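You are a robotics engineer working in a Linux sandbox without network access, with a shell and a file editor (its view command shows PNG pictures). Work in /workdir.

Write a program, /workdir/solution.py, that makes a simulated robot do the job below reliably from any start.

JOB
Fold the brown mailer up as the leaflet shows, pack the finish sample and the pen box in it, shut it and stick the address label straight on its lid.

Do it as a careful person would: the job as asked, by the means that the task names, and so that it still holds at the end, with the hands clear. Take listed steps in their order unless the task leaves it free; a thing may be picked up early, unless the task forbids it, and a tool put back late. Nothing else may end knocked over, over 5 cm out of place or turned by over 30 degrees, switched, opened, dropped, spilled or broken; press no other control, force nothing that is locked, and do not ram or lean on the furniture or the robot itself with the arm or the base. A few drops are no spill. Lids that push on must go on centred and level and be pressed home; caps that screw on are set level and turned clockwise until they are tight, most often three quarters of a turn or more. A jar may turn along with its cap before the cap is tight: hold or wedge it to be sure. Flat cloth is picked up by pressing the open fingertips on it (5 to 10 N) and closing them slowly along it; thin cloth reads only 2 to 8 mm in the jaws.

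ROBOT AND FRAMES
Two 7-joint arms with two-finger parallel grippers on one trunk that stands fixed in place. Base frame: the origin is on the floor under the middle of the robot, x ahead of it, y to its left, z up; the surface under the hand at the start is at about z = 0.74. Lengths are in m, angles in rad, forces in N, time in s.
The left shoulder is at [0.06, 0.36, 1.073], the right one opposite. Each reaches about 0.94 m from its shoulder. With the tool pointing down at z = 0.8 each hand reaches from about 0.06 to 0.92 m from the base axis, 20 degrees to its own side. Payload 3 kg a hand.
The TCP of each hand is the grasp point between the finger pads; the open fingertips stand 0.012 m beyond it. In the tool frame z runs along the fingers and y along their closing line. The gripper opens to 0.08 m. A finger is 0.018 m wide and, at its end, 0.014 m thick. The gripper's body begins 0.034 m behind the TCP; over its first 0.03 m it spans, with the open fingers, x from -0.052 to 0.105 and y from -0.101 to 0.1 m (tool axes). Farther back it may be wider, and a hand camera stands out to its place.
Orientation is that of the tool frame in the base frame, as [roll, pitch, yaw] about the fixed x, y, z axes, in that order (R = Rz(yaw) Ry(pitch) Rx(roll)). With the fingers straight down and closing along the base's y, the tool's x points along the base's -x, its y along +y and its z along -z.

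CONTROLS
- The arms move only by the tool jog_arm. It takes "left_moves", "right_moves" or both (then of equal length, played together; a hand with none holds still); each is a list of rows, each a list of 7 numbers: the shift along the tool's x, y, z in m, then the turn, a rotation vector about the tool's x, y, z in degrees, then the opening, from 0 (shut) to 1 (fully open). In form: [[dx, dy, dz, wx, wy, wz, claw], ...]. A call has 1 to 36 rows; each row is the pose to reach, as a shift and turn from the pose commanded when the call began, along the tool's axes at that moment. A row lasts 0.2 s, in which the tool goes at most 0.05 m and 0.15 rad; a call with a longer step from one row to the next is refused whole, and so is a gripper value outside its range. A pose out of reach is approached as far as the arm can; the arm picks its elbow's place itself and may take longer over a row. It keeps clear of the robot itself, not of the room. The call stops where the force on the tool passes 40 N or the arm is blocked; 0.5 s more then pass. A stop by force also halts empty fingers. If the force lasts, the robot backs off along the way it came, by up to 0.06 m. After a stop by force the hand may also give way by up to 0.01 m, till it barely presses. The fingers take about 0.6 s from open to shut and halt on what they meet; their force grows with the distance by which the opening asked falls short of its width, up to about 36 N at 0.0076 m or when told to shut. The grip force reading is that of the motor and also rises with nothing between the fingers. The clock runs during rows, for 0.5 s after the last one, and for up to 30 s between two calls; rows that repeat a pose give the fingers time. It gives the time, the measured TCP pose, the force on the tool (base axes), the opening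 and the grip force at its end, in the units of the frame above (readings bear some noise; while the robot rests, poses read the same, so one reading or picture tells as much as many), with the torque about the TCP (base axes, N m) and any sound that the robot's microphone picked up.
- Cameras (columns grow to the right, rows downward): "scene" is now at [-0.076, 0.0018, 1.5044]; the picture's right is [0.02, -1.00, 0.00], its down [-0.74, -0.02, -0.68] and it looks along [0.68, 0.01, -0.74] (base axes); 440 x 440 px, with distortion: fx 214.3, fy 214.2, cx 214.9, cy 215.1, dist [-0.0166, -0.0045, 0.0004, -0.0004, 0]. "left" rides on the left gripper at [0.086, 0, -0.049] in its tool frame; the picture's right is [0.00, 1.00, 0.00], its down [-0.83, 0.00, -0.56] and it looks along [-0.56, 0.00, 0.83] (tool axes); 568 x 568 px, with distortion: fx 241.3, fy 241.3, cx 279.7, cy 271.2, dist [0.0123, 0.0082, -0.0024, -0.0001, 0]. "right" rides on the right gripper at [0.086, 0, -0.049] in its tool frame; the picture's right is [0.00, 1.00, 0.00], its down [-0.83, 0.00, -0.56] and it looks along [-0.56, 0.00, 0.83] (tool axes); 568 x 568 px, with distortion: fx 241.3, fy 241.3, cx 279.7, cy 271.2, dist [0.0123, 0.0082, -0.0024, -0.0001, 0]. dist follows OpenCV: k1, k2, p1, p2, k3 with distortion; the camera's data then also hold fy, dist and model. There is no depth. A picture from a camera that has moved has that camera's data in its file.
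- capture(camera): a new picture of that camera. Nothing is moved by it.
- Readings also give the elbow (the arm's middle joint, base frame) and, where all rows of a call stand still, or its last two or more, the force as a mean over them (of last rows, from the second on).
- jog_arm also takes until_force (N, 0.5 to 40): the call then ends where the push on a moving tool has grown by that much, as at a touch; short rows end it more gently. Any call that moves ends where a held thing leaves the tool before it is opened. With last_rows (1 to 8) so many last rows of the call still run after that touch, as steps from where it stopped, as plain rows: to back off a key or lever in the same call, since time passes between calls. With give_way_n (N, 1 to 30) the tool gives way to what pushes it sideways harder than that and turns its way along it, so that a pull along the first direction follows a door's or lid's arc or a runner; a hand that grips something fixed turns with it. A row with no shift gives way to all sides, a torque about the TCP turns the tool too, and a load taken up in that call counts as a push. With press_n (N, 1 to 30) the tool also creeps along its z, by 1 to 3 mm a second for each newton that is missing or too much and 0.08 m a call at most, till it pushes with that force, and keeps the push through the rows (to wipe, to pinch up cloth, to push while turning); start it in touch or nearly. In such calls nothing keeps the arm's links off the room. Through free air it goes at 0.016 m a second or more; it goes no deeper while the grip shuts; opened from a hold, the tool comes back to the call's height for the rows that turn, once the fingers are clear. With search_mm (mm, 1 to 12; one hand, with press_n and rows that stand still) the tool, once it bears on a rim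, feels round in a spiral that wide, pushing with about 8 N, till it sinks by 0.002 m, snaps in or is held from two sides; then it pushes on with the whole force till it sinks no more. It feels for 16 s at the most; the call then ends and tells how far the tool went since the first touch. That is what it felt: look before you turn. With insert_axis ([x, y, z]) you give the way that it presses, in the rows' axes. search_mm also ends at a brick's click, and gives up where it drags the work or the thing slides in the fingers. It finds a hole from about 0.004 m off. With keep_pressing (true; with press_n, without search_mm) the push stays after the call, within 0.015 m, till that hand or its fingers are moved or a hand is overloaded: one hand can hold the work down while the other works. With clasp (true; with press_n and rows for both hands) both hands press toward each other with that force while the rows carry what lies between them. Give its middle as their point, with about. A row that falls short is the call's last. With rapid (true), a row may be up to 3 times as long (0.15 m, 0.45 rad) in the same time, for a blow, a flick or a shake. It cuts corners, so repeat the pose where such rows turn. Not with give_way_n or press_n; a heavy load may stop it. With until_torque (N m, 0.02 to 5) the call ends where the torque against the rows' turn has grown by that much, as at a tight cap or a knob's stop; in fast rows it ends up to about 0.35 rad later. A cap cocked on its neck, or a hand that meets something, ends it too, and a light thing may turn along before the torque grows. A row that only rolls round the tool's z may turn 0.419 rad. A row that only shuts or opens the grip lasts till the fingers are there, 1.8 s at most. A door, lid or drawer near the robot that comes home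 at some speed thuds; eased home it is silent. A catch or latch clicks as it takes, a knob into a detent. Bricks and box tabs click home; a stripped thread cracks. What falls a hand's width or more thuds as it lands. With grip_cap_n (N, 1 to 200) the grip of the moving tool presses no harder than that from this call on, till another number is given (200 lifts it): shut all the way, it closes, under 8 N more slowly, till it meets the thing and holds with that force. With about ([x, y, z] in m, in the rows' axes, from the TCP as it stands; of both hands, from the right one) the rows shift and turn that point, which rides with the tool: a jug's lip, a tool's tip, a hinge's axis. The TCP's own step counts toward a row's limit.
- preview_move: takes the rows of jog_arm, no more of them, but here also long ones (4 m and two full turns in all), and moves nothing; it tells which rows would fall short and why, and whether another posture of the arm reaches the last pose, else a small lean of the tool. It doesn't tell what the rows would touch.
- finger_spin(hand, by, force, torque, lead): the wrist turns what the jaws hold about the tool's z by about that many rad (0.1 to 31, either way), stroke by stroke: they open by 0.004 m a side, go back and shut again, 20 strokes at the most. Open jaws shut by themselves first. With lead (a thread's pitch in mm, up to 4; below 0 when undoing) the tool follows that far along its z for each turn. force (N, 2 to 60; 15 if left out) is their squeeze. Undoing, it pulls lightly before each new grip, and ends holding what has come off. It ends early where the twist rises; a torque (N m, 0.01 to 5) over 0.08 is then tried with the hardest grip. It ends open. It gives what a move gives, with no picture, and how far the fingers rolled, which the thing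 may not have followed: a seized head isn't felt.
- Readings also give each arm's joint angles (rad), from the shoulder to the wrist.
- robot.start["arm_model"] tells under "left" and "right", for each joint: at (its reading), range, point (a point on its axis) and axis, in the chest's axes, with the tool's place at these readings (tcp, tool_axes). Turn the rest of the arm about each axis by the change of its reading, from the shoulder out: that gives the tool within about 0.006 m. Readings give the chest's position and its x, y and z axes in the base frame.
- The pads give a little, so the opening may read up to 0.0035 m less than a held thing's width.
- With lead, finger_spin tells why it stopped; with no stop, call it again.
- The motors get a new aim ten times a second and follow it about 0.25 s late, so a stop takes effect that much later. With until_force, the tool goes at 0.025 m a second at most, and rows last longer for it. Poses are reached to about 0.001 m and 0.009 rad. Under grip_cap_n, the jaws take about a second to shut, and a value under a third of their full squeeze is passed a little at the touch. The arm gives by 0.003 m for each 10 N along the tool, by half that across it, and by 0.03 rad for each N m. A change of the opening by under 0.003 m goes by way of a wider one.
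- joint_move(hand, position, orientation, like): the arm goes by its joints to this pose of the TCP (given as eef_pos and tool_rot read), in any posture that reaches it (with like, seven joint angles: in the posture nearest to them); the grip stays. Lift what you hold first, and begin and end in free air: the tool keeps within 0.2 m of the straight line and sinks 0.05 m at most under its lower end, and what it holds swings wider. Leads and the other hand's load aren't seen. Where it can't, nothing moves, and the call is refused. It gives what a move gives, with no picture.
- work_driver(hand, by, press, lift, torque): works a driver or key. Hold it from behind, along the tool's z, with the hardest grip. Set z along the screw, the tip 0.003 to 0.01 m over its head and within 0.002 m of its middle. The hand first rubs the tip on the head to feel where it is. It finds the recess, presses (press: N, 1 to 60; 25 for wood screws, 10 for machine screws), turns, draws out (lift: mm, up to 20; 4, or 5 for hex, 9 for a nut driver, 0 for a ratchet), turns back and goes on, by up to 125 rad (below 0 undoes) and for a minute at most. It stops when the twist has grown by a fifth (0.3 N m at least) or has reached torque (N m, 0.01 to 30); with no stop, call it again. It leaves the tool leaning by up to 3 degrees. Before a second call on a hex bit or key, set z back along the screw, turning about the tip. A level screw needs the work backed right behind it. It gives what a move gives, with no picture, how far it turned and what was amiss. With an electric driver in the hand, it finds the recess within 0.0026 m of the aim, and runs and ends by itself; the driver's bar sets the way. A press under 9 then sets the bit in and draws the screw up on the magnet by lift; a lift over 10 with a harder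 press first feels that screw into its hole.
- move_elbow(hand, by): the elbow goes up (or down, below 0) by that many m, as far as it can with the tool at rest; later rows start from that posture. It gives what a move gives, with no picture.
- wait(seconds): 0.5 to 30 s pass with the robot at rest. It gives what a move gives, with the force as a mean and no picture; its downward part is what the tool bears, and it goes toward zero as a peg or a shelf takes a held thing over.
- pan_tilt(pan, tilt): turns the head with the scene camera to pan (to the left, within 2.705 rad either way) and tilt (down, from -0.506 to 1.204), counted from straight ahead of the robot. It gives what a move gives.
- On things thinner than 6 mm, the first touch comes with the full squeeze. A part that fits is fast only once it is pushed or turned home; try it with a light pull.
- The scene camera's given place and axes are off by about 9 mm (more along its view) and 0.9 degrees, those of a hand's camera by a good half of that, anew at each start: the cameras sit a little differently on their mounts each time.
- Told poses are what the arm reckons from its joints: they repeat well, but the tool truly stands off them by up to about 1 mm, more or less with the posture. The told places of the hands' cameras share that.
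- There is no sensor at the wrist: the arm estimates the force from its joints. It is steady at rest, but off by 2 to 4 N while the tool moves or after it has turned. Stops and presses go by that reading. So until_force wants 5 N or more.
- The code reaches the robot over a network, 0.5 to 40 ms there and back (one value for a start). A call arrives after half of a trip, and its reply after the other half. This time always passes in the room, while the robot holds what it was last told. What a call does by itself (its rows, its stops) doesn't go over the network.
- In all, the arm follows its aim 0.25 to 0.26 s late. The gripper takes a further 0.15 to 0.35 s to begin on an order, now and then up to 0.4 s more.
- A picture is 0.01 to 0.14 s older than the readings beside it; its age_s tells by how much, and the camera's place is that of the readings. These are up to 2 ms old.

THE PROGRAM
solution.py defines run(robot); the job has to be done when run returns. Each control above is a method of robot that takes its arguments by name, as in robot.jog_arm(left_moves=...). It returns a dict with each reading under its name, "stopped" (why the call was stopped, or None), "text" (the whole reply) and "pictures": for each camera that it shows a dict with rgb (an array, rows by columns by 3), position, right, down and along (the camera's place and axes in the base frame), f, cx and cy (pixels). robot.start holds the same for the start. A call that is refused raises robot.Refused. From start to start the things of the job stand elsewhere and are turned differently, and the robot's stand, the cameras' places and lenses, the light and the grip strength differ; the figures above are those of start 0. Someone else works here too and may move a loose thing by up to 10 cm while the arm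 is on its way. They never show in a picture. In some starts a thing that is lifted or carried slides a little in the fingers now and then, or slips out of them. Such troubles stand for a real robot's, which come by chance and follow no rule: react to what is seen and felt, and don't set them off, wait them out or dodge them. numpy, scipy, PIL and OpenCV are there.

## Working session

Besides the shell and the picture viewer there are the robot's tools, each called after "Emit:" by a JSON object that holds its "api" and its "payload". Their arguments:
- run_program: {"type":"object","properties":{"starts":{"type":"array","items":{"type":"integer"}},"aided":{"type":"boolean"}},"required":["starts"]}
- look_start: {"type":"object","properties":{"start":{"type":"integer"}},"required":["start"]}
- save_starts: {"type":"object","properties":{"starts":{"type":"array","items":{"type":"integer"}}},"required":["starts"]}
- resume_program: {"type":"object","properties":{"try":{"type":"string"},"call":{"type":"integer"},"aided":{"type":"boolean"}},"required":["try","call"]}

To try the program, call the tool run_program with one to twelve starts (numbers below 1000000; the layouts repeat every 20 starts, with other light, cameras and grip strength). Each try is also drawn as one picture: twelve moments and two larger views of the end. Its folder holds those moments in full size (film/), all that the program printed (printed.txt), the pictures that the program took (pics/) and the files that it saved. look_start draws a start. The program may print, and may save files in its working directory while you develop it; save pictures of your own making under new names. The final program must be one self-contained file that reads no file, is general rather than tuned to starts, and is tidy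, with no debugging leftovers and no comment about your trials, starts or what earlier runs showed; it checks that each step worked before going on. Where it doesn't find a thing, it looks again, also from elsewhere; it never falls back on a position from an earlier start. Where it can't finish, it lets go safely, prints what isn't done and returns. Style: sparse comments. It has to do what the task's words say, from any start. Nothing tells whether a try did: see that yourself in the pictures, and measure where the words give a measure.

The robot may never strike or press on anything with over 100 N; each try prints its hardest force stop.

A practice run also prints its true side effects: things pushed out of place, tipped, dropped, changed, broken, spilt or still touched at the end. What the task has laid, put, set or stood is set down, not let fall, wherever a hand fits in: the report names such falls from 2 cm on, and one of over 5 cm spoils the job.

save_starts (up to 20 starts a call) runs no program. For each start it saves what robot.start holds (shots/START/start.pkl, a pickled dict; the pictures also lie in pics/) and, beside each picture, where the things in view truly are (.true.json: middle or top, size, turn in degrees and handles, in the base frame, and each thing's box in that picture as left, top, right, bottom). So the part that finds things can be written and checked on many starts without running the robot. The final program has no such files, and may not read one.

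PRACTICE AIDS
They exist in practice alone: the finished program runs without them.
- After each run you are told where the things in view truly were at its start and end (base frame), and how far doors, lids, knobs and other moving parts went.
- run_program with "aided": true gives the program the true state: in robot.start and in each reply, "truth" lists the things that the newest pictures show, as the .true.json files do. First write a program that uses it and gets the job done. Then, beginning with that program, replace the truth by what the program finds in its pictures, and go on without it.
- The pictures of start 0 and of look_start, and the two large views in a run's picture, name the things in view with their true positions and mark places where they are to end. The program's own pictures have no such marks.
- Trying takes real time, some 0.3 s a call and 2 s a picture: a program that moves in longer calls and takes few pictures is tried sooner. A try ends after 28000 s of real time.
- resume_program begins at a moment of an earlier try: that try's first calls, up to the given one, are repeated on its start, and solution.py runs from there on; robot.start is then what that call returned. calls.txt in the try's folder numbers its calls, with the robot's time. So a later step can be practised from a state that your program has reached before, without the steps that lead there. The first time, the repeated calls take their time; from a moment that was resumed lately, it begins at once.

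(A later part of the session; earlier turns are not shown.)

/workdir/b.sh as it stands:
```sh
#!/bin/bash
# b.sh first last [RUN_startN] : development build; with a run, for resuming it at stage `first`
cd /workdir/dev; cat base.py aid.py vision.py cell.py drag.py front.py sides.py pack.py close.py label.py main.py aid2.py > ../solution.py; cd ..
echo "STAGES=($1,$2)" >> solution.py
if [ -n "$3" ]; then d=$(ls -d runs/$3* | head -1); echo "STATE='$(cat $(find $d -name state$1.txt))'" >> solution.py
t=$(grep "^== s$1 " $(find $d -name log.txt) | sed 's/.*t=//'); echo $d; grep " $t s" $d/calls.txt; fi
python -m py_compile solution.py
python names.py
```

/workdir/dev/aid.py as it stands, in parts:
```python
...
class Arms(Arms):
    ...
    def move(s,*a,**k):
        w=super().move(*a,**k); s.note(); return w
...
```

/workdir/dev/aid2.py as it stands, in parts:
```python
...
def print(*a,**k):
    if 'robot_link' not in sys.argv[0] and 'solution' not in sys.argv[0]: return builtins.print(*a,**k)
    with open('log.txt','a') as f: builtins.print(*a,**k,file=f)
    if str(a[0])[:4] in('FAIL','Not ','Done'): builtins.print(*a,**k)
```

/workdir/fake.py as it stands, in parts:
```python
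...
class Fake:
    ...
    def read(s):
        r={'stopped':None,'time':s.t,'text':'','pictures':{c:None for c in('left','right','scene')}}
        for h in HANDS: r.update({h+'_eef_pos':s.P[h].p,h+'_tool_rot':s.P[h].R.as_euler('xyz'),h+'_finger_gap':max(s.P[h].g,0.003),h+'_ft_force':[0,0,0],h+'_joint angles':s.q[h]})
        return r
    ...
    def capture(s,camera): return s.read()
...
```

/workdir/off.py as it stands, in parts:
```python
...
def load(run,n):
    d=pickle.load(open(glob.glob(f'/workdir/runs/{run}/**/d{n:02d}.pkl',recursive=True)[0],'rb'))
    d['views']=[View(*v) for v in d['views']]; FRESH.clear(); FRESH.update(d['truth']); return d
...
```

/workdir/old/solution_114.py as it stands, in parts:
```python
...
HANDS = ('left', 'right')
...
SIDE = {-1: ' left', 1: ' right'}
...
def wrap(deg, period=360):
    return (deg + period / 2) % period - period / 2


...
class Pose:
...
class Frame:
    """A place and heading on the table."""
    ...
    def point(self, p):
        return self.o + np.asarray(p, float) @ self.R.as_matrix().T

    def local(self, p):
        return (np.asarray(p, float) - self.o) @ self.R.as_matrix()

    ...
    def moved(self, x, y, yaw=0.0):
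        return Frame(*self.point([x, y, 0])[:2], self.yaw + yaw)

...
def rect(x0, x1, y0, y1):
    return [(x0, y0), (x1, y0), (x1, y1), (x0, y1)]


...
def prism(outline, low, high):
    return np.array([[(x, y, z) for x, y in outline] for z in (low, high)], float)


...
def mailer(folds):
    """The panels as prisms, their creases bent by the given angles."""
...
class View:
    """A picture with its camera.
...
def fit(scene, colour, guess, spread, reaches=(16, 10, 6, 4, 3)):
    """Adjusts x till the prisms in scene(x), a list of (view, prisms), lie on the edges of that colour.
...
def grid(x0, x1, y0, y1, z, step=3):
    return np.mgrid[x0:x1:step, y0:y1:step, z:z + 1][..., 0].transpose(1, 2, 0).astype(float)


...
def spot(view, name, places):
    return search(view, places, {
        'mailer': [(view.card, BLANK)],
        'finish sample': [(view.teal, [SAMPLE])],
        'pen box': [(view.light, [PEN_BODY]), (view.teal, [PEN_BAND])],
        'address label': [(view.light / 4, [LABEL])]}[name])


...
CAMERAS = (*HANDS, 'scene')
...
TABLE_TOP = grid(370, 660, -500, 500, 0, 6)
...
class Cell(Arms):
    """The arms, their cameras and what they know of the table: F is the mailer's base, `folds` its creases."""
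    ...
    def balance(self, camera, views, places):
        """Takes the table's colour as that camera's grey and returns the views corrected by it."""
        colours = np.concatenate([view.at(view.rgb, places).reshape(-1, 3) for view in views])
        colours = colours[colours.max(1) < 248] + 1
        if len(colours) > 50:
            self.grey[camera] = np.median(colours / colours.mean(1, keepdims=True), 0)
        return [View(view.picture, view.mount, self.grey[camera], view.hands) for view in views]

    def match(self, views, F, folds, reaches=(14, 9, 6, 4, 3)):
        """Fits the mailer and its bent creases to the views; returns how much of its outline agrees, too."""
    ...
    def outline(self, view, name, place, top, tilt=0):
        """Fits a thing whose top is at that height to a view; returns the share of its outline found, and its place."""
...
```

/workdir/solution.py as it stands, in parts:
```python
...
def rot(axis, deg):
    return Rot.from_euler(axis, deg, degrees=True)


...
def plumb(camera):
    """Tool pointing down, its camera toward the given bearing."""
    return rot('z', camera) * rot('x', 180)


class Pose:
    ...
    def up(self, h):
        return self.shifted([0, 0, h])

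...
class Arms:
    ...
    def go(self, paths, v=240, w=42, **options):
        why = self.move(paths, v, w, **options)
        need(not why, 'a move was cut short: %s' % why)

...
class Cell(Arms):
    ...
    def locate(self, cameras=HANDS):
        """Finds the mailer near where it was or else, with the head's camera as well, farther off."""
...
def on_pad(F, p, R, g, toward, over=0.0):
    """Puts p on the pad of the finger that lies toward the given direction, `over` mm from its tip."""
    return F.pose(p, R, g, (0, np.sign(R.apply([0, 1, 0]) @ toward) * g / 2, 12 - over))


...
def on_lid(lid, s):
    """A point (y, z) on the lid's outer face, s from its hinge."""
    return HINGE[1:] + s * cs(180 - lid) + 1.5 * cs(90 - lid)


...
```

View /workdir/pics/a.png

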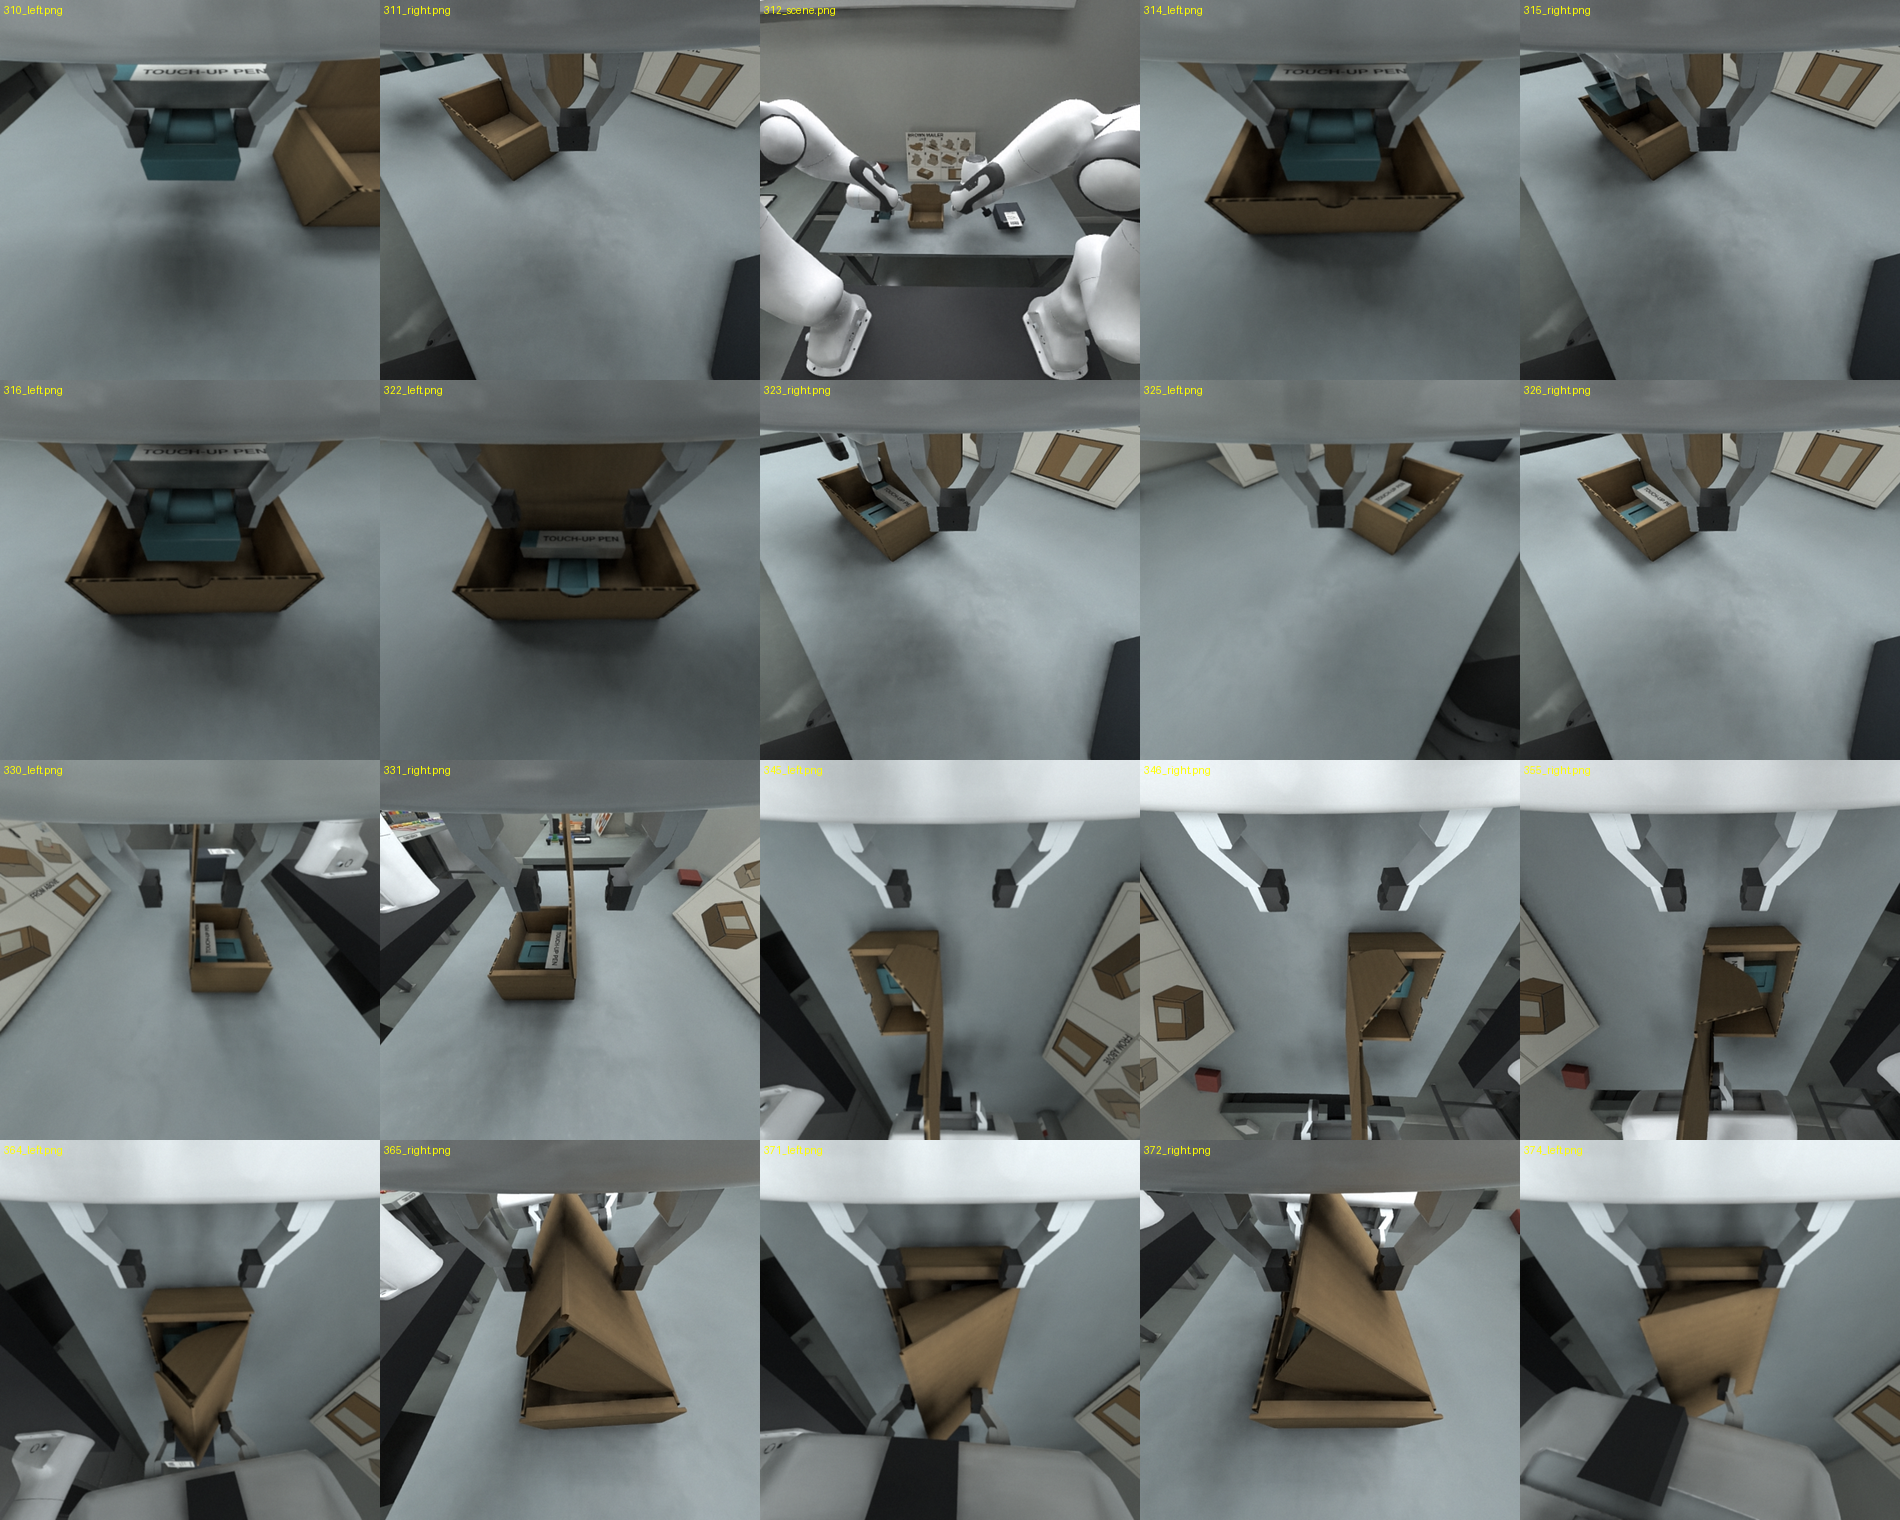

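```bash
cd /workdir && cat t14.py | head -50; cat dev/aid2.py | head -80; grep -h "slide" $(find runs/113_* runs/111_* -name log.txt) | head -50
```

```text
"""locate() with a displaced belief, on dumps of a whole run"""
from off import *
import sys,json,os
from multiprocessing import Pool
G['print']=lambda *a,**k:None
run=sys.argv[1]
def job(n):
    d=load(run,n)
    if d['kind']!='mailer': return
    A=cell(d); A.F=Frame(*d['F']); s0,T,_=A.match(d['views'],A.F,A.folds)
    if s0<0.85: return
    rng=np.random.default_rng(n); out=[]
    blind=View(d['views'][0].picture,d['views'][0].mount,d['views'][0].grey_,d['views'][0].hands); blind.valid=blind.valid*0
    for k in range(0,6,2):
        A.F=T.moved(*rng.uniform(40,100)*cs(60*k+rng.uniform(0,120)),rng.uniform(-20,20)); V=list(d['views'])+[d['views'][2] if len(d['views'])>2 else blind]
        A.see=lambda c:V.pop(0)
        try: F=A.locate(d['views']); out.append('.' if F.near(T,4,2) else 'X(%.0f)'%np.linalg.norm(F.o-T.o))
        except Failed: out.append('F')
    return '%d t%.0f %s'%(n,d['t'],''.join(out))
if __name__=='__main__':
    cv2.setNumThreads(1)
    print(' | '.join(r for r in Pool(2).map(job,sorted(int(f[-6:-4]) for f in glob.glob(f'runs/{run}/d*.pkl'))) if r))


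import pickle,base64,zlib
def tnow(A):
    return {t['name'][13:]:t['now'] for t in A.r.get('truth',[]) if 'now' in t}
TN={'front':'front wall','back':'back wall','lid':'lid','flap':'tuck flap',**{a+' '+s:s+' '+b for s in HANDS for a,b in(('front ear','front ear'),('back ear','back ear'),('wing','lid wing'),('outer','outer wall'),('ridge','wall top'),('inner','inner wall'))}}
DUMP=1; ND=[0]
def dump(A,kind,views,**k):
    if DUMP: ND[0]+=1; pickle.dump(dict(kind=kind,t=A.r['time'],views=[(v.picture,v.mount,v.grey_,v.hands) for v in views],truth=dict(FRESH),**k),open('d%02d.pkl'%ND[0],'wb'))
FRESH={}
def ft(F): return (*F.o[:2],F.yaw)
def verify(A,name,I,view,txt):
    t=FRESH.get(name); dump(A,name,[view],I=I and ft(I))
    if I: print(name[:3],txt,'(%.0f %.0f %.0f)'%ft(I) if I else None,'err %.1f %.1f %.1f'%(*(I.o[:2]-np.array(t['centre'][:2])*1000),wrap(I.yaw-t['yaw'],180)) if t and I else '')
WAS={}
def watch(A):
    for t in A.r.get('truth',[]):
        n=t['name']
        if n not in('finish sample','pen box','brown mailer','label feeder'): continue
        p=np.array(t['centre'])*1000-[0,0,TABLE]; P=A.measured('left'); q=P.R.inv().apply(p-P.p)
        held=n[0] in 'fp' and np.linalg.norm(q)<60 and A.cmd['left'].g==0 and P.g>(40 if n[0]=='f' else 20)
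        v=np.r_[q,wrap(t['yaw']-P.R.as_euler('xyz',degrees=True)[2]+45,180)-45,t['tilt']] if held else np.r_[p,t['yaw'],t['tilt']]
        o=WAS.get(n)
        if o is None or o[0]!=held or np.abs(wrap(o[1]-v)).max()>(25 if n[0]=='b' else 2.5):
            WAS[n]=held,v
            if o is not None and (n[0]!='b' or A.F and np.linalg.norm(A.F.o-p)>25 and min(A.cmd[h].p[2] for h in HANDS)>100): print('  ',n[:3],'held' if held else 'at','t=%.0f'%A.r['time'],*['%.0f'%x for x in v])
    if A.r.get('heard'): print('   heard',A.r['heard'])
class View(View):
    def __init__(s,p,m,g,h=()): s.grey_=g; super().__init__(p,m,g,h)
GAIN={}
class Cell(Cell):
    def look(s,c):
        p=super().look(c)
        if c in GAIN: p={**p,'rgb':np.clip(np.asarray(p['rgb'],float)*GAIN[c],0,255).astype(np.uint8)}
        return p
    def move(s,*a,**k):
        FRESH.clear(); w=super().move(*a,**k); watch(s); return w
    def see(s,c):
        v=super().see(c); FRESH.update({t['name']:t for t in s.r.get('truth',[])}); return v
    def match(s,views,F,folds,*a,**k):
        r=super().match(views,F,folds,*a,**k); dump(s,'mailer',views,F=ft(F),folds=dict(folds)); G=r[1]
        o='loc#%d t=%.0f %.2f d(%.1f %.1f %.1f)'%(ND[0],s.r['time'],r[0],*F.local(G.o)[:2],G.yaw-F.yaw); t=FRESH.get('brown mailer')
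        if t: o+=' err(%.1f %.1f %.1f)'%(*-G.local(np.array(t['centre'])*1000)[:2],wrap(G.yaw-t['yaw']))
        for n,a in r[2].items():
            t=FRESH.get('brown mailer '+TN[n],{}).get('now')
            if abs(a-folds[n])>7 or t is not None and abs(t-a)>7: o+=' %s=%.0f'%(short('b m '+TN[n]),a)+('/%.0f'%t if t is not None else '')
        print(o); return r
HOOK=lambda A:0; CUR=[]; STATE=None; STAGES=(0,99)
def enc(v): return ('F',*ft(v)) if isinstance(v,Frame) else ('P',v.p,v.R.as_rotvec(),v.g) if isinstance(v,Pose) else {k:enc(x) for k,x in v.items()} if isinstance(v,dict) else v
def dec(v): return {k:dec(x) for k,x in v.items()} if isinstance(v,dict) else v if not isinstance(v,tuple) else Frame(*v[1:]) if v[0]=='F' else Pose(v[1],Rot.from_rotvec(v[2]),v[3])
def trial(robot):
    global VERB; VERB=1; A=Cell(robot); CUR.append(A)
    if STATE: A.__dict__.update(dec(pickle.loads(zlib.decompress(base64.b64decode(STATE)))))
    HOOK(A)
    for i,step in enumerate([s for _,ss in JOB for s in ss]+[None]):
        if i<STAGES[0]: continue
        open('state%d.txt'%i,'w').write(base64.b64encode(zlib.compress(pickle.dumps(enc({k:v for k,v in A.__dict__.items() if k not in('robot','r','views')})))).decode())
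        print('== s%d'%i,*[str([round(q,1) for q in A.r[h+'_joint angles']]).replace(' ','') for h in HANDS],'t=%.1f'%A.r['time'])
        if i>STAGES[1] or not step: break
        step(A)
def run(robot):
    try: trial(robot)
    except Failed as e:
        print('FAILED',str(e)[:90])
        for c in('scene','left','right'): robot.capture(camera=c)
        withdraw(CUR[0])
import builtins,sys
def print(*a,**k):
    if 'robot_link' not in sys.argv[0] and 'solution' not in sys.argv[0]: return builtins.print(*a,**k)
    with open('log.txt','a') as f: builtins.print(*a,**k,file=f)
    if str(a[0])[:4] in('FAIL','Not ','Done'): builtins.print(*a,**k)
slide 0.96 -0.6
slide 0.96 0.1
slide 0.96 0.1
slide 0.96 0.1
slide 0.96 -0.0
slide 0.96 0.6
slide 0.96 -1.1
slide 0.96 -1.4
slide 0.96 -0.6
slide 0.96 -1.3
slide 0.96 0.0
slide 0.96 0.0
slide 0.96 -0.3
slide 0.96 -1.0
slide 0.96 -0.9
slide 0.96 -0.8
slide 0.96 1.1
slide 0.96 -0.5
slide 0.96 -0.8
slide 0.96 -0.6
slide 0.96 0.5
slide 0.96 0.7
slide 0.96 -0.4
slide 0.96 -1.2
slide 0.96 -1.0
slide 0.95 -1.3
slide 0.96 0.1
slide 0.96 -0.8
slide 0.96 -1.3
slide 0.95 -1.3
slide 0.96 0.1
slide 0.96 -0.1
slide 0.96 -0.2
slide 0.96 -1.0
slide 0.96 -0.1
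slide 0.96 -1.3
slide 0.96 0.9
slide 0.96 -0.2
slide 0.96 0.0
slide 0.96 -1.2
slide 0.96 -1.0
slide 0.96 -1.1
slide 0.96 0.1
slide 0.96 0.4
slide 0.96 -0.2
slide 0.96 -0.6
```

```bash
cd /workdir && cat off.py; cat runs/114_start6223/pics/316_left.json; echo; ls runs/114_start6223/pics | grep png | head -14 | tr '\n' ' '; sed -n 262,296p runs/114_start6223/calls.txt | tr '\n' ';'; python - <<'E'
from PIL import Image
d='runs/114_start6223/pics/'
W=Image.new('RGB',(1800,900))
W.paste(Image.open(d+'330_left.png').rotate(180).crop((250,190,430,370)).resize((900,900),Image.LANCZOS),(0,0))
W.paste(Image.open(d+'331_right.png').rotate(180).crop((140,190,320,370)).resize((900,900),Image.LANCZOS),(900,0))
W.save('pics/a.png')
E
```

```text
import pickle,glob,sys,numpy as np
G={}; exec(open('/workdir/solution.py').read(),G); G['DUMP']=0; globals().update({k:v for k,v in G.items() if not k.startswith('__')})
def load(run,n):
    d=pickle.load(open(glob.glob(f'/workdir/runs/{run}/**/d{n:02d}.pkl',recursive=True)[0],'rb'))
    d['views']=[View(*v) for v in d['views']]; FRESH.clear(); FRESH.update(d['truth']); return d
def cell(d):
    A=Cell.__new__(Cell); A.folds=d.get('folds',{}); A.r={'time':d['t']}; return A
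{"position": [0.3747, 0.1091, 0.8824], "right": [0.0092, 1.0, 0.0039], "down": [0.8281, -0.0099, 0.5606], "along": [0.5606, -0.0019, -0.8281], "f": 241.3, "cx": 279.7, "cy": 271.2, "fy": 241.3, "dist": [0.0123, 0.0082, -0.0024, -0.0001, 0], "model": "radial", "age_s": 0.047}
000_left.png 000_right.png 000_scene.png 001_scene.png 003_left.png 004_right.png 007_left.png 008_right.png 010_scene.png 013_right.png 015_left.png 024_left.png 035_left.png 038_left.png 262 455.6 s capture;263 459.2 s jog_arm;264 460.9 s jog_arm;265 462.6 s jog_arm;266 462.6 s capture;267 462.7 s capture;268 463.9 s jog_arm;269 465.8 s jog_arm;270 465.8 s capture;271 467.4 s jog_arm;272 467.4 s capture;273 467.5 s capture;274 467.6 s capture;275 470.0 s jog_arm;276 470.0 s capture;277 470.1 s capture;278 470.4 s capture;279 472.2 s jog_arm;280 473.4 s jog_arm;281 474.3 s jog_arm;282 475.4 s jog_arm;283 476.8 s jog_arm;284 476.8 s capture;285 476.9 s capture;286 479.0 s jog_arm;287 479.1 s capture;288 479.1 s capture;289 481.5 s jog_arm;290 484.6 s jog_arm;291 486.0 s jog_arm;292 486.1 s capture;293 486.1 s capture;294 487.9 s joint_move;295 488.6 s jog_arm;296 489.7 s jog_arm;
```

View /workdir/pics/a.png

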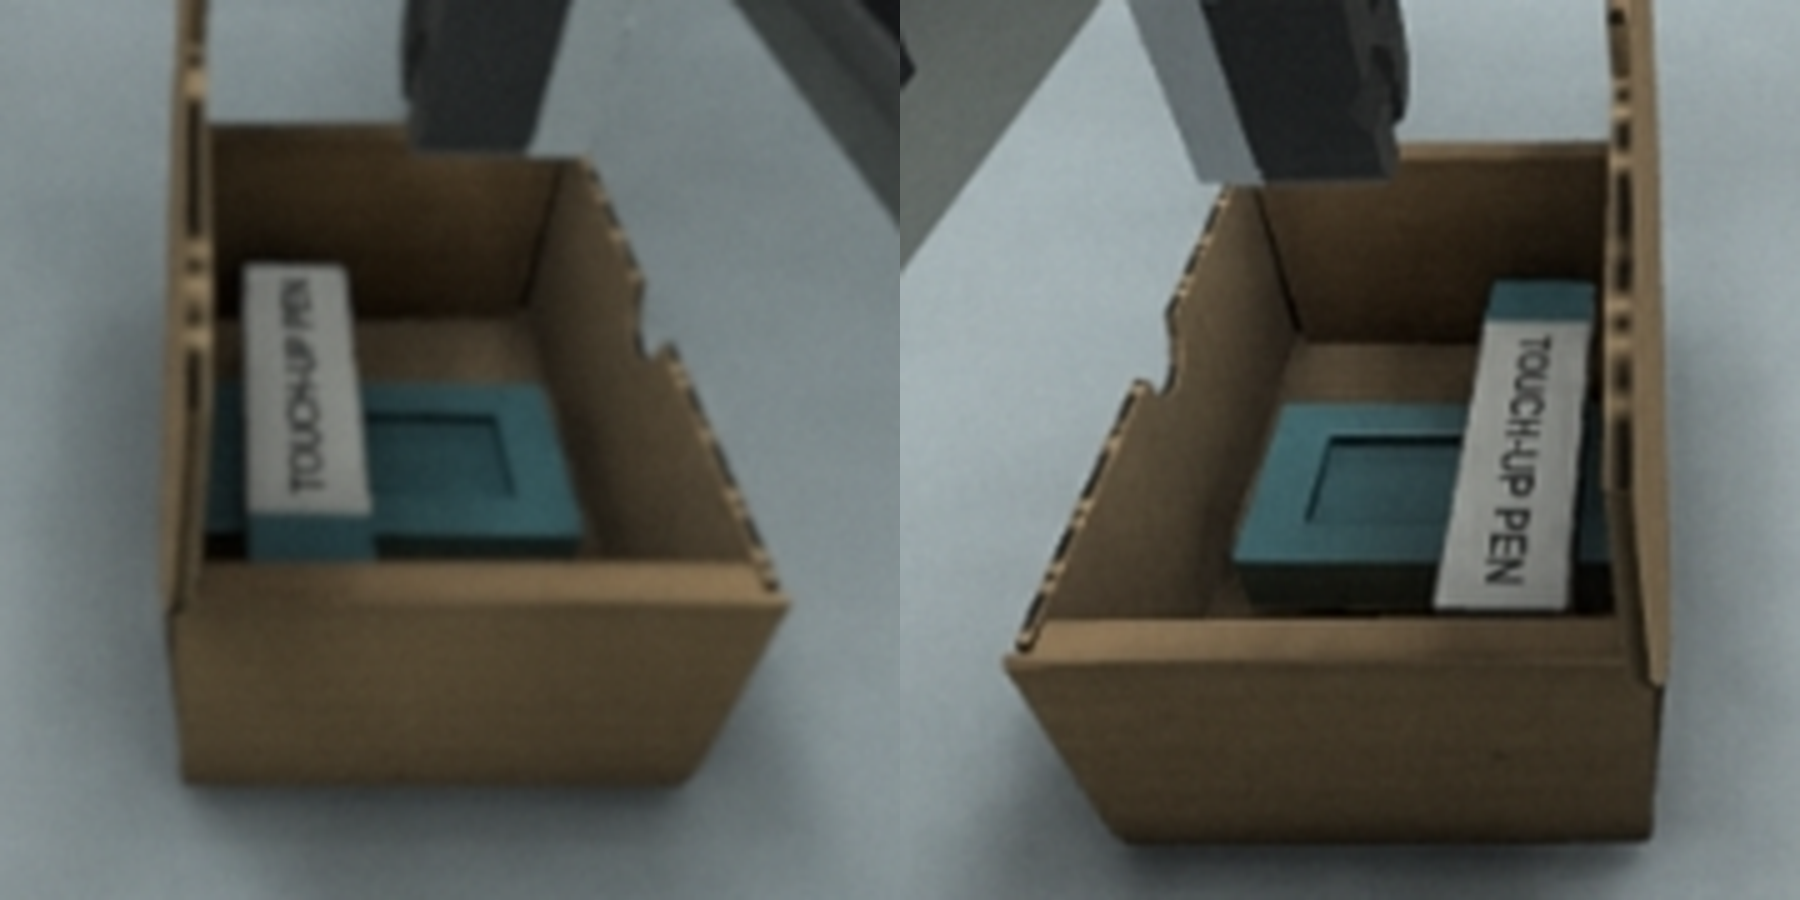

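```bash
cd /workdir && cat > t16.py <<'E'
"""offline: where the sample and pen lie in the box, from a final-build run's pictures"""
import glob,sys,json,numpy as np
from PIL import Image
G={}; exec(open('/workdir/old/solution_114.py').read(),G); globals().update({k:v for k,v in G.items() if not k.startswith('__')})
def pic(f):
    p=json.load(open(f[:-3]+'json')); p['rgb']=np.array(Image.open(f).convert('RGB')); return p
CAM=Rot.from_matrix(np.array([[0,1,0],[-0.8285,0,-0.56],[-0.56,0,0.8285]]).T)
def tool(p):
    R=Rot.from_matrix(np.array([p[k] for k in('right','down','along')]).T)*CAM.inv()
    return Pose(np.array(p['position'])*1000-[0,0,740]-R.apply([86,0,-49]),R)
def hand(p,g,n=3):
    P=tool(p)
    boxes=[(-10,10,s*g/2,s*(g/2+22),-34,12) for s in SIDE]+[(-52,32,-103,103,-70,-34),(30,105,-45,45,-100,-34),(-65,65,-80,80,-280,-70)]
    return [P.p+P.R.apply(prism(rect(*b[:4]),*b[4:]).reshape(-1,3)) for b in boxes[:n]]
def calib(d):
    fs=sorted(glob.glob(d+'/pics/*.png'))[3:]
    A=Cell.__new__(Cell); A.mount={c:np.zeros(8) for c in CAMERAS}; A.grey={c:np.ones(3) for c in CAMERAS}
    k=[i for i,f in enumerate(fs) if 'scene' in f]
    k=[i for i in k if all(h in f for h,f in zip(HANDS*2,fs[i+1:i+5]))][0]
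    v,=A.balance('scene',[View(pic(fs[k]),np.zeros(8),np.ones(3),[])],TABLE_TOP)
    F=spot(v,'mailer',grid(100,940,-600,600,3))[1]
    ps=[pic(f) for f in fs[k+1:k+5]]
    views={h:[View(ps[j+i],np.zeros(8),np.ones(3),hand(ps[j+i],80)+hand(ps[j+1-i],80,5)) for j in(0,2)] for i,h in enumerate(HANDS)}
    table=TABLE_TOP[np.linalg.norm(TABLE_TOP-F.point([0,45,0]),axis=2)>240][None]
    views={h:A.balance(h,views[h],table) for h in HANDS}; flat=mailer({})
    def scene(x):
        for h,m in zip(HANDS,x[3:].reshape(2,8)):
            for view in views[h]: view.mount=m
        return [(view,[F.moved(*x[:3]).point(p) for p in flat]) for h in HANDS for view in views[h]]
    x,share=fit(scene,'card',[0]*3+2*([0]*7+[-0.5]),[25,25,6]+2*[4,4,8,.5,.5,.5,.3,.5],(30,20,14,9,6,4,3))
    A.mount.update(zip(HANDS,x[3:].reshape(2,8))); return A,fs,share
FOLDS={**{n+s:90 for n in('outer','ridge','inner','front ear','back ear') for s in(' left',' right')},'back':87,'front':86,'lid':5,'flap':5}
def job(d):
    A,fs,share=calib(d); out=d[5:]+' %.2f'%share
    T=[tool(json.load(open(f[:-3]+'json'))) if 'scene' not in f else None for f in fs]
    i=[i for i,t in enumerate(T[:-1]) if t and T[i+1] and abs(t.p[2]-180)<3 and abs(T[i+1].p[2]-180)<3 and i>30][0]
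    ps=[pic(fs[i]),pic(fs[i+1])]
    views=[View(ps[j],A.mount[h],A.grey[h],hand(ps[j],40)+hand(ps[1-j],40,5)) for j,h in enumerate(HANDS)]
    m=(T[i].p+T[i+1].p)/2
    s,F,seen=A.match(views,Frame(m[0]-51,m[1],-88),FOLDS)
    out+=' box %.2f (%.1f %.1f %.1f)'%(s,*F.o[:2],F.yaw)
    for v in views:
        s,P=A.outline(v,'pen box print',F.moved(0,24,0),37); s2,P2=A.outline(v,'pen box print',F.moved(0,24,180),37)
        if s2>s: s,P=s2,P2
        v.hands=v.hands+[P.point(prism(rect(-56,56,-13,13),20,37)),F.point(prism(rect(-80,80,40,56),0,60))]
        t,S=A.outline(v,'finish sample',F.moved(0,4,90),20)
        out+=' | S %.2f %.1f %.1f %.1f P %.1f %.1f'%(t,*F.local(S.o)[:2],wrap(S.yaw-F.yaw-90),*F.local(P.o)[:2])
    j=[j for j,t in enumerate(T[:i]) if t and 'left' in fs[j] and abs(t.p[2]-93)<2][-1]
    p=pic(fs[j]); v=View(p,A.mount['left'],A.grey['left'],hand(p,53)); P=T[j]
    S,top=Frame(*P.p[:2],P.R.as_euler('xyz',degrees=True)[2]).moved(-15,0),P.p[2]-2
    v.hands.append(S.point(prism(rect(-60,-7,-56,56),top,top+17))); s,f=A.outline(v,'finish sample',S,top)
    return out+' | slide %.2f %.1f hand %.1f %.1f'%(s,S.local(f.o)[0],*F.local(P.p)[:2])
if __name__=='__main__':
    from multiprocessing import Pool
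    cv2.setNumThreads(1)
    for r in Pool(2).map(job,sorted(glob.glob('runs/%s*'%sys.argv[1]))): print(r)
E
time python t16.py 114_
```

```text
114_start6012 0.98 box 0.99 (481.0 107.4 -91.1) | S 0.54 8.7 3.1 0.3 P 8.9 26.6 | S 0.63 -2.1 3.5 -0.7 P -2.5 23.8 | slide 0.96 -1.8 hand -0.9 -17.3
114_start6033 0.97 box 1.00 (478.6 107.2 -90.7) | S 0.62 -0.5 5.1 -0.4 P 0.0 31.4 | S 0.63 1.9 6.0 -0.0 P -9.1 28.8 | slide 0.96 -0.7 hand 1.2 -16.8
114_start6054 0.98 box 0.99 (480.5 106.7 -91.6) | S 0.57 4.5 4.6 0.4 P 0.4 28.2 | S 0.58 -1.2 4.6 0.1 P -0.2 35.2 | slide 0.95 0.0 hand 0.3 -17.0
114_start6075 0.96 box 0.99 (478.8 108.4 -90.7) | S 0.54 9.2 5.1 0.6 P 8.9 23.9 | S 0.62 -0.3 4.9 -1.5 P -16.5 23.5 | slide 0.96 0.7 hand -1.1 -14.9
114_start6096 0.99 box 0.99 (452.3 107.7 -90.9) | S 0.61 8.4 3.2 1.6 P 15.5 29.2 | S 0.62 -0.0 4.1 -0.5 P -10.5 24.6 | slide 0.96 -0.6 hand -0.5 -17.2
114_start6117 0.98 box 1.00 (478.8 106.2 -90.9) | S 0.59 -0.6 3.3 -0.9 P 15.5 27.0 | S 0.62 -0.1 3.7 -1.2 P -11.7 21.6 | slide 0.95 -1.1 hand -0.2 -17.1
114_start6138 0.96 box 0.97 (477.9 108.1 -90.8) | S 0.56 7.2 4.8 0.7 P -0.7 26.3 | S 0.62 -0.5 6.3 -0.9 P -13.3 28.5 | slide 0.95 -1.8 hand -3.2 -15.6
114_start6159 0.98 box 1.00 (480.6 107.5 -91.0) | S 0.54 11.0 4.9 0.5 P 12.1 22.6 | S 0.62 0.8 5.5 -0.1 P -14.8 26.5 | slide 0.95 1.5 hand 0.5 -16.5
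114_start6164 0.96 box 0.95 (479.9 106.3 -91.3) | S 0.63 5.4 4.7 1.4 P -0.2 25.8 | S 0.62 0.5 4.1 1.7 P -13.5 29.6 | slide 0.96 -0.1 hand 0.4 -16.2
114_start6187 0.98 box 0.99 (480.0 107.0 -90.7) | S 0.62 0.5 4.2 -0.9 P -0.9 40.2 | S 0.62 0.7 5.7 -0.1 P -9.4 27.1 | slide 0.96 -0.6 hand 0.1 -17.2
114_start6209 0.96 box 0.98 (479.0 108.4 -90.0) | S 0.62 7.2 2.8 2.9 P 14.6 26.2 | S 0.61 -0.3 3.4 -0.8 P -14.3 28.2 | slide 0.96 -0.9 hand -0.9 -16.5
114_start6223 0.97 box 0.99 (478.2 106.6 -90.3) | S 0.59 7.1 5.6 0.9 P -0.7 27.5 | S 0.62 -0.4 5.1 -0.8 P -12.5 27.4 | slide 0.96 -0.7 hand -1.9 -17.4
real	0m27.028s
user	0m52.524s
sys	0m0.324s
```

```bash
cd /workdir && python - <<'E'
from PIL import Image
import glob
d='runs/114_start6223/pics/'
W=Image.new('RGB',(1800,1200))
def c(f,b,i): W.paste(Image.open(f).rotate(180).crop(b).resize((600,600),Image.LANCZOS).point(lambda v:min(255,v*1.6)),((i%3)*600,(i//3)*600))
c(d+'345_left.png',(110,240,290,420),0)
c(d+'346_right.png',(290,240,470,420),1)
c(d+'355_right.png',(260,240,440,420),2)
c(d+'364_left.png',(200,200,400,400),3)
c(d+'365_right.png',(180,170,470,460),4)
c(d+'375_right.png',(150,140,520,510),5)
W.save('pics/a.png')
E
for r in 6209 6187 6164; do grep -n "" runs/114_start$r/calls.txt | tail -62 | head -22 | awk '{printf "%s %s; ", $2,$4}'; echo; done
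```

```text
478.9 jog_arm; 480.9 jog_arm; 485.0 jog_arm; 485.0 capture; 485.1 capture; 488.1 jog_arm; 493.0 jog_arm; 493.1 capture; 494.8 joint_move; 498.0 jog_arm; 499.1 jog_arm; 499.1 capture; 501.1 jog_arm; 503.1 jog_arm; 504.4 jog_arm; 505.6 wait; 508.5 jog_arm; 509.7 jog_arm; 509.7 capture; 511.7 jog_arm; 512.5 jog_arm; 516.2 jog_arm; 
515.2 jog_arm; 516.3 jog_arm; 520.6 jog_arm; 520.7 capture; 520.8 capture; 523.9 jog_arm; 529.2 jog_arm; 529.2 capture; 531.1 joint_move; 534.4 jog_arm; 535.5 jog_arm; 535.5 capture; 537.5 jog_arm; 539.5 jog_arm; 540.7 jog_arm; 542.0 wait; 544.9 jog_arm; 546.0 jog_arm; 546.1 capture; 548.1 jog_arm; 548.8 jog_arm; 552.5 jog_arm; 
501.5 jog_arm; 502.6 jog_arm; 506.7 jog_arm; 506.7 capture; 506.8 capture; 510.1 jog_arm; 515.0 jog_arm; 515.0 capture; 516.9 joint_move; 520.0 jog_arm; 521.1 jog_arm; 521.1 capture; 523.1 jog_arm; 525.0 jog_arm; 526.3 jog_arm; 527.5 wait; 530.4 jog_arm; 531.5 jog_arm; 531.5 capture; 533.8 jog_arm; 534.5 jog_arm; 537.9 jog_arm; 
```

View /workdir/pics/a.png

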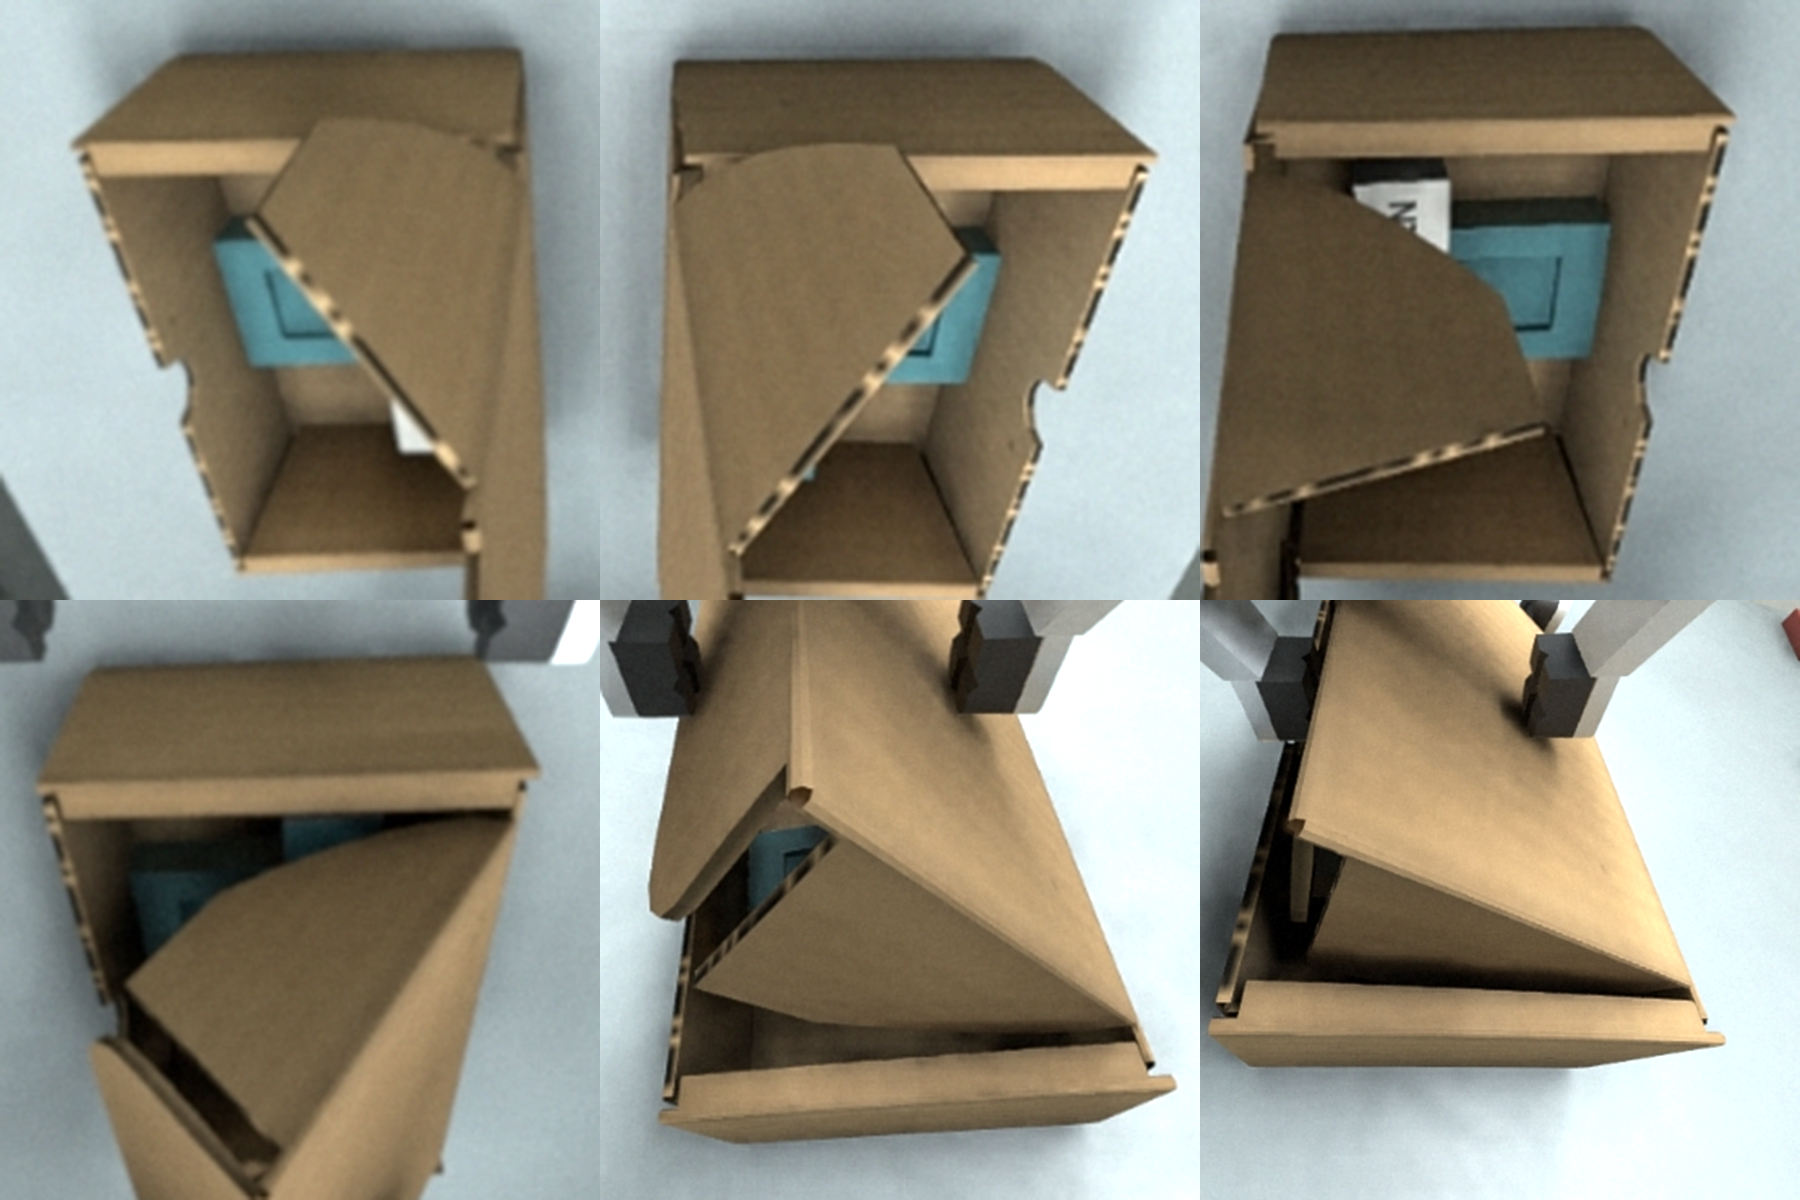

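```bash
cd /workdir && cat dev/aid.py | head -40; cat > mk.py <<'E'
"""append a hook that rebuilds the state of a final-build run from its pictures"""
import sys
from t16 import *
A,fs,_=calib(glob.glob('runs/%s*'%sys.argv[1])[0])
open('solution.py','a').write('''
def SETUP(A):
    A.mount={k:np.array(v) for k,v in %r.items()}; A.grey={k:np.array(v) for k,v in %r.items()}
    A.F=Frame(478,108,-89); A.edge=290; A.folds=%r
'''%({k:v.tolist() for k,v in A.mount.items()},{k:v.tolist() for k,v in A.grey.items()},FOLDS))
E
./b.sh 14 15; python mk.py 114_start6223; cat >> solution.py <<'E'
def inbox(A):
    T={}
    for c in CAMERAS: T.update({t['name']:t for t in A.robot.capture(camera=c).get('truth',[])})
    b=T['brown mailer']; B=Frame(b['centre'][0]*1000,b['centre'][1]*1000,b['yaw'])
    print('box',b['centre'],b['yaw'],b['tilt'],'err',np.round(A.F.local(B.o),1))
    for n,t in T.items():
        if n in('finish sample','pen box') or 'lid' in n or 'flap' in n: print('    ',n[-13:],np.round(B.local(np.array(t['centre'])*1000-[0,0,740]),1),t.get('now'),t.get('yaw'),t.get('tilt'))
def shut_lid(A):
    def pressing(lid, lean):
        return on_pad(F, [16, *on_lid(lid, 52)], rot('x', lean) * plumb(0), 70, [0, 1, 0])
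    F = A.F; inbox(A)
    A.go({'right': pressing(21, 15)}, v=6, w=8); inbox(A)
    A.go({'right': pressing(8, 0)}, v=20); inbox(A)
    A.move({'right': pressing(0, 0).up(-12)}, v=10, until_force=18); inbox(A)
JOB=[(n,[shut_lid if s.__name__=='shut_lid' else s for s in ss]) for n,ss in JOB]
def HOOK(A):
    SETUP(A); A.folds.update({'lid':32,'flap':108,'wing left':97,'wing right':97}); A.cmd['right'].g=50; A.cmd['left'].g=64; A.locate(); inbox(A)
E
```

```text
VERB=0; JOINTS=0; FINE=[]
KNOWN={}
def things(A):
    KNOWN.update({t['name']:t for t in A.r.get('truth',[])}); return KNOWN
def tframe(A,name='brown mailer'):
    m=things(A)[name]; yaw=m['yaw']; T={t['name']:t for t in A.r['truth']}
    if name=='brown mailer' and all(abs(t.get('now',0))<1 for n,t in T.items() if 'front' not in n) and 'brown mailer tuck flap' in T:
        d=np.array(T['brown mailer tuck flap']['pivot'])-m['centre']; yaw=np.degrees(np.arctan2(d[1],d[0]))-90
    return Frame(m['centre'][0]*1000,m['centre'][1]*1000,yaw)
def short(n): return ''.join(w[0] for w in n.split()[2:]).upper()
def show(A,tag,F=None,cam=None,only=None,**ang):
    if cam:
        for c in cam.split(): A.look(c)
    T={t['name']:t for t in A.r.get('truth',[])}
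    s=f"{tag} t={A.r['time']:.0f}"
    if 'brown mailer' in T:
        m=T['brown mailer']; F_=F or BASE
        s+=" M(%.0f %.0f %.0f) %.0f/%s"%(*F_.local(np.array(m['centre'])*1000-[0,0,TABLE]),wrap(m['yaw']-F_.yaw),m['tilt'])
    now={short(n):round(t['now']) for n,t in sorted(T.items()) if 'now' in t}
    s+=' '+' '.join(f"{n}={a}" for n,a in now.items() if (abs(a-LAST.get(n,0))>1 or n in ang) and n not in FINE)
    s+=''.join(' %s?'%n for n in ang if n not in now)
    if FINE: s+=' ['+' '.join('%.1f'%t['now'] for k in FINE for n,t in T.items() if short(n)==k)+']'
    LAST.update({n:a for n,a in now.items() if abs(a-LAST.get(n,0))>1 or n in ang})
    for h in HANDS:
        f=(F or BASE).R.inv().apply(A.force(h))
        s+=' %s(%.0f %.0f %.0f|%.1f)'%(h[0],*f,A.r[h+'_finger_gap']*1000)
        if F is not None and VERB:
            m=A.measured(h); e=(*F.R.inv().apply(m.p-A.cmd[h].p),np.degrees((m.R*A.cmd[h].R.inv()).magnitude()))
            if np.abs(e).max()>1.5: s+='e(%.0f %.0f %.0f/%.0f)'%e
    for h in HANDS:
        q=A.r[h+'_joint angles']
        if abs(q[5])<0.15: s+=' SING'+h[0]+str([round(x,1) for x in q]).replace(' ','')
    if JOINTS: s+=' q'+' '.join(str([round(q,1) for q in A.r[h+'_joint angles']]).replace(' ','') for h in HANDS)
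    extra=[l for l in A.r['text'].split('\n') if 'sound' in l.lower() or 'click' in l.lower() or 'heard' in l.lower()]
    print(s.replace('-0 ','0 ').replace('-0)','0)').replace('-0|','0|'),*extra)
LAST={}
def run(robot):
    try: trial(robot)
    except Failed as e:
        print('FAILED',str(e)[:60])
```

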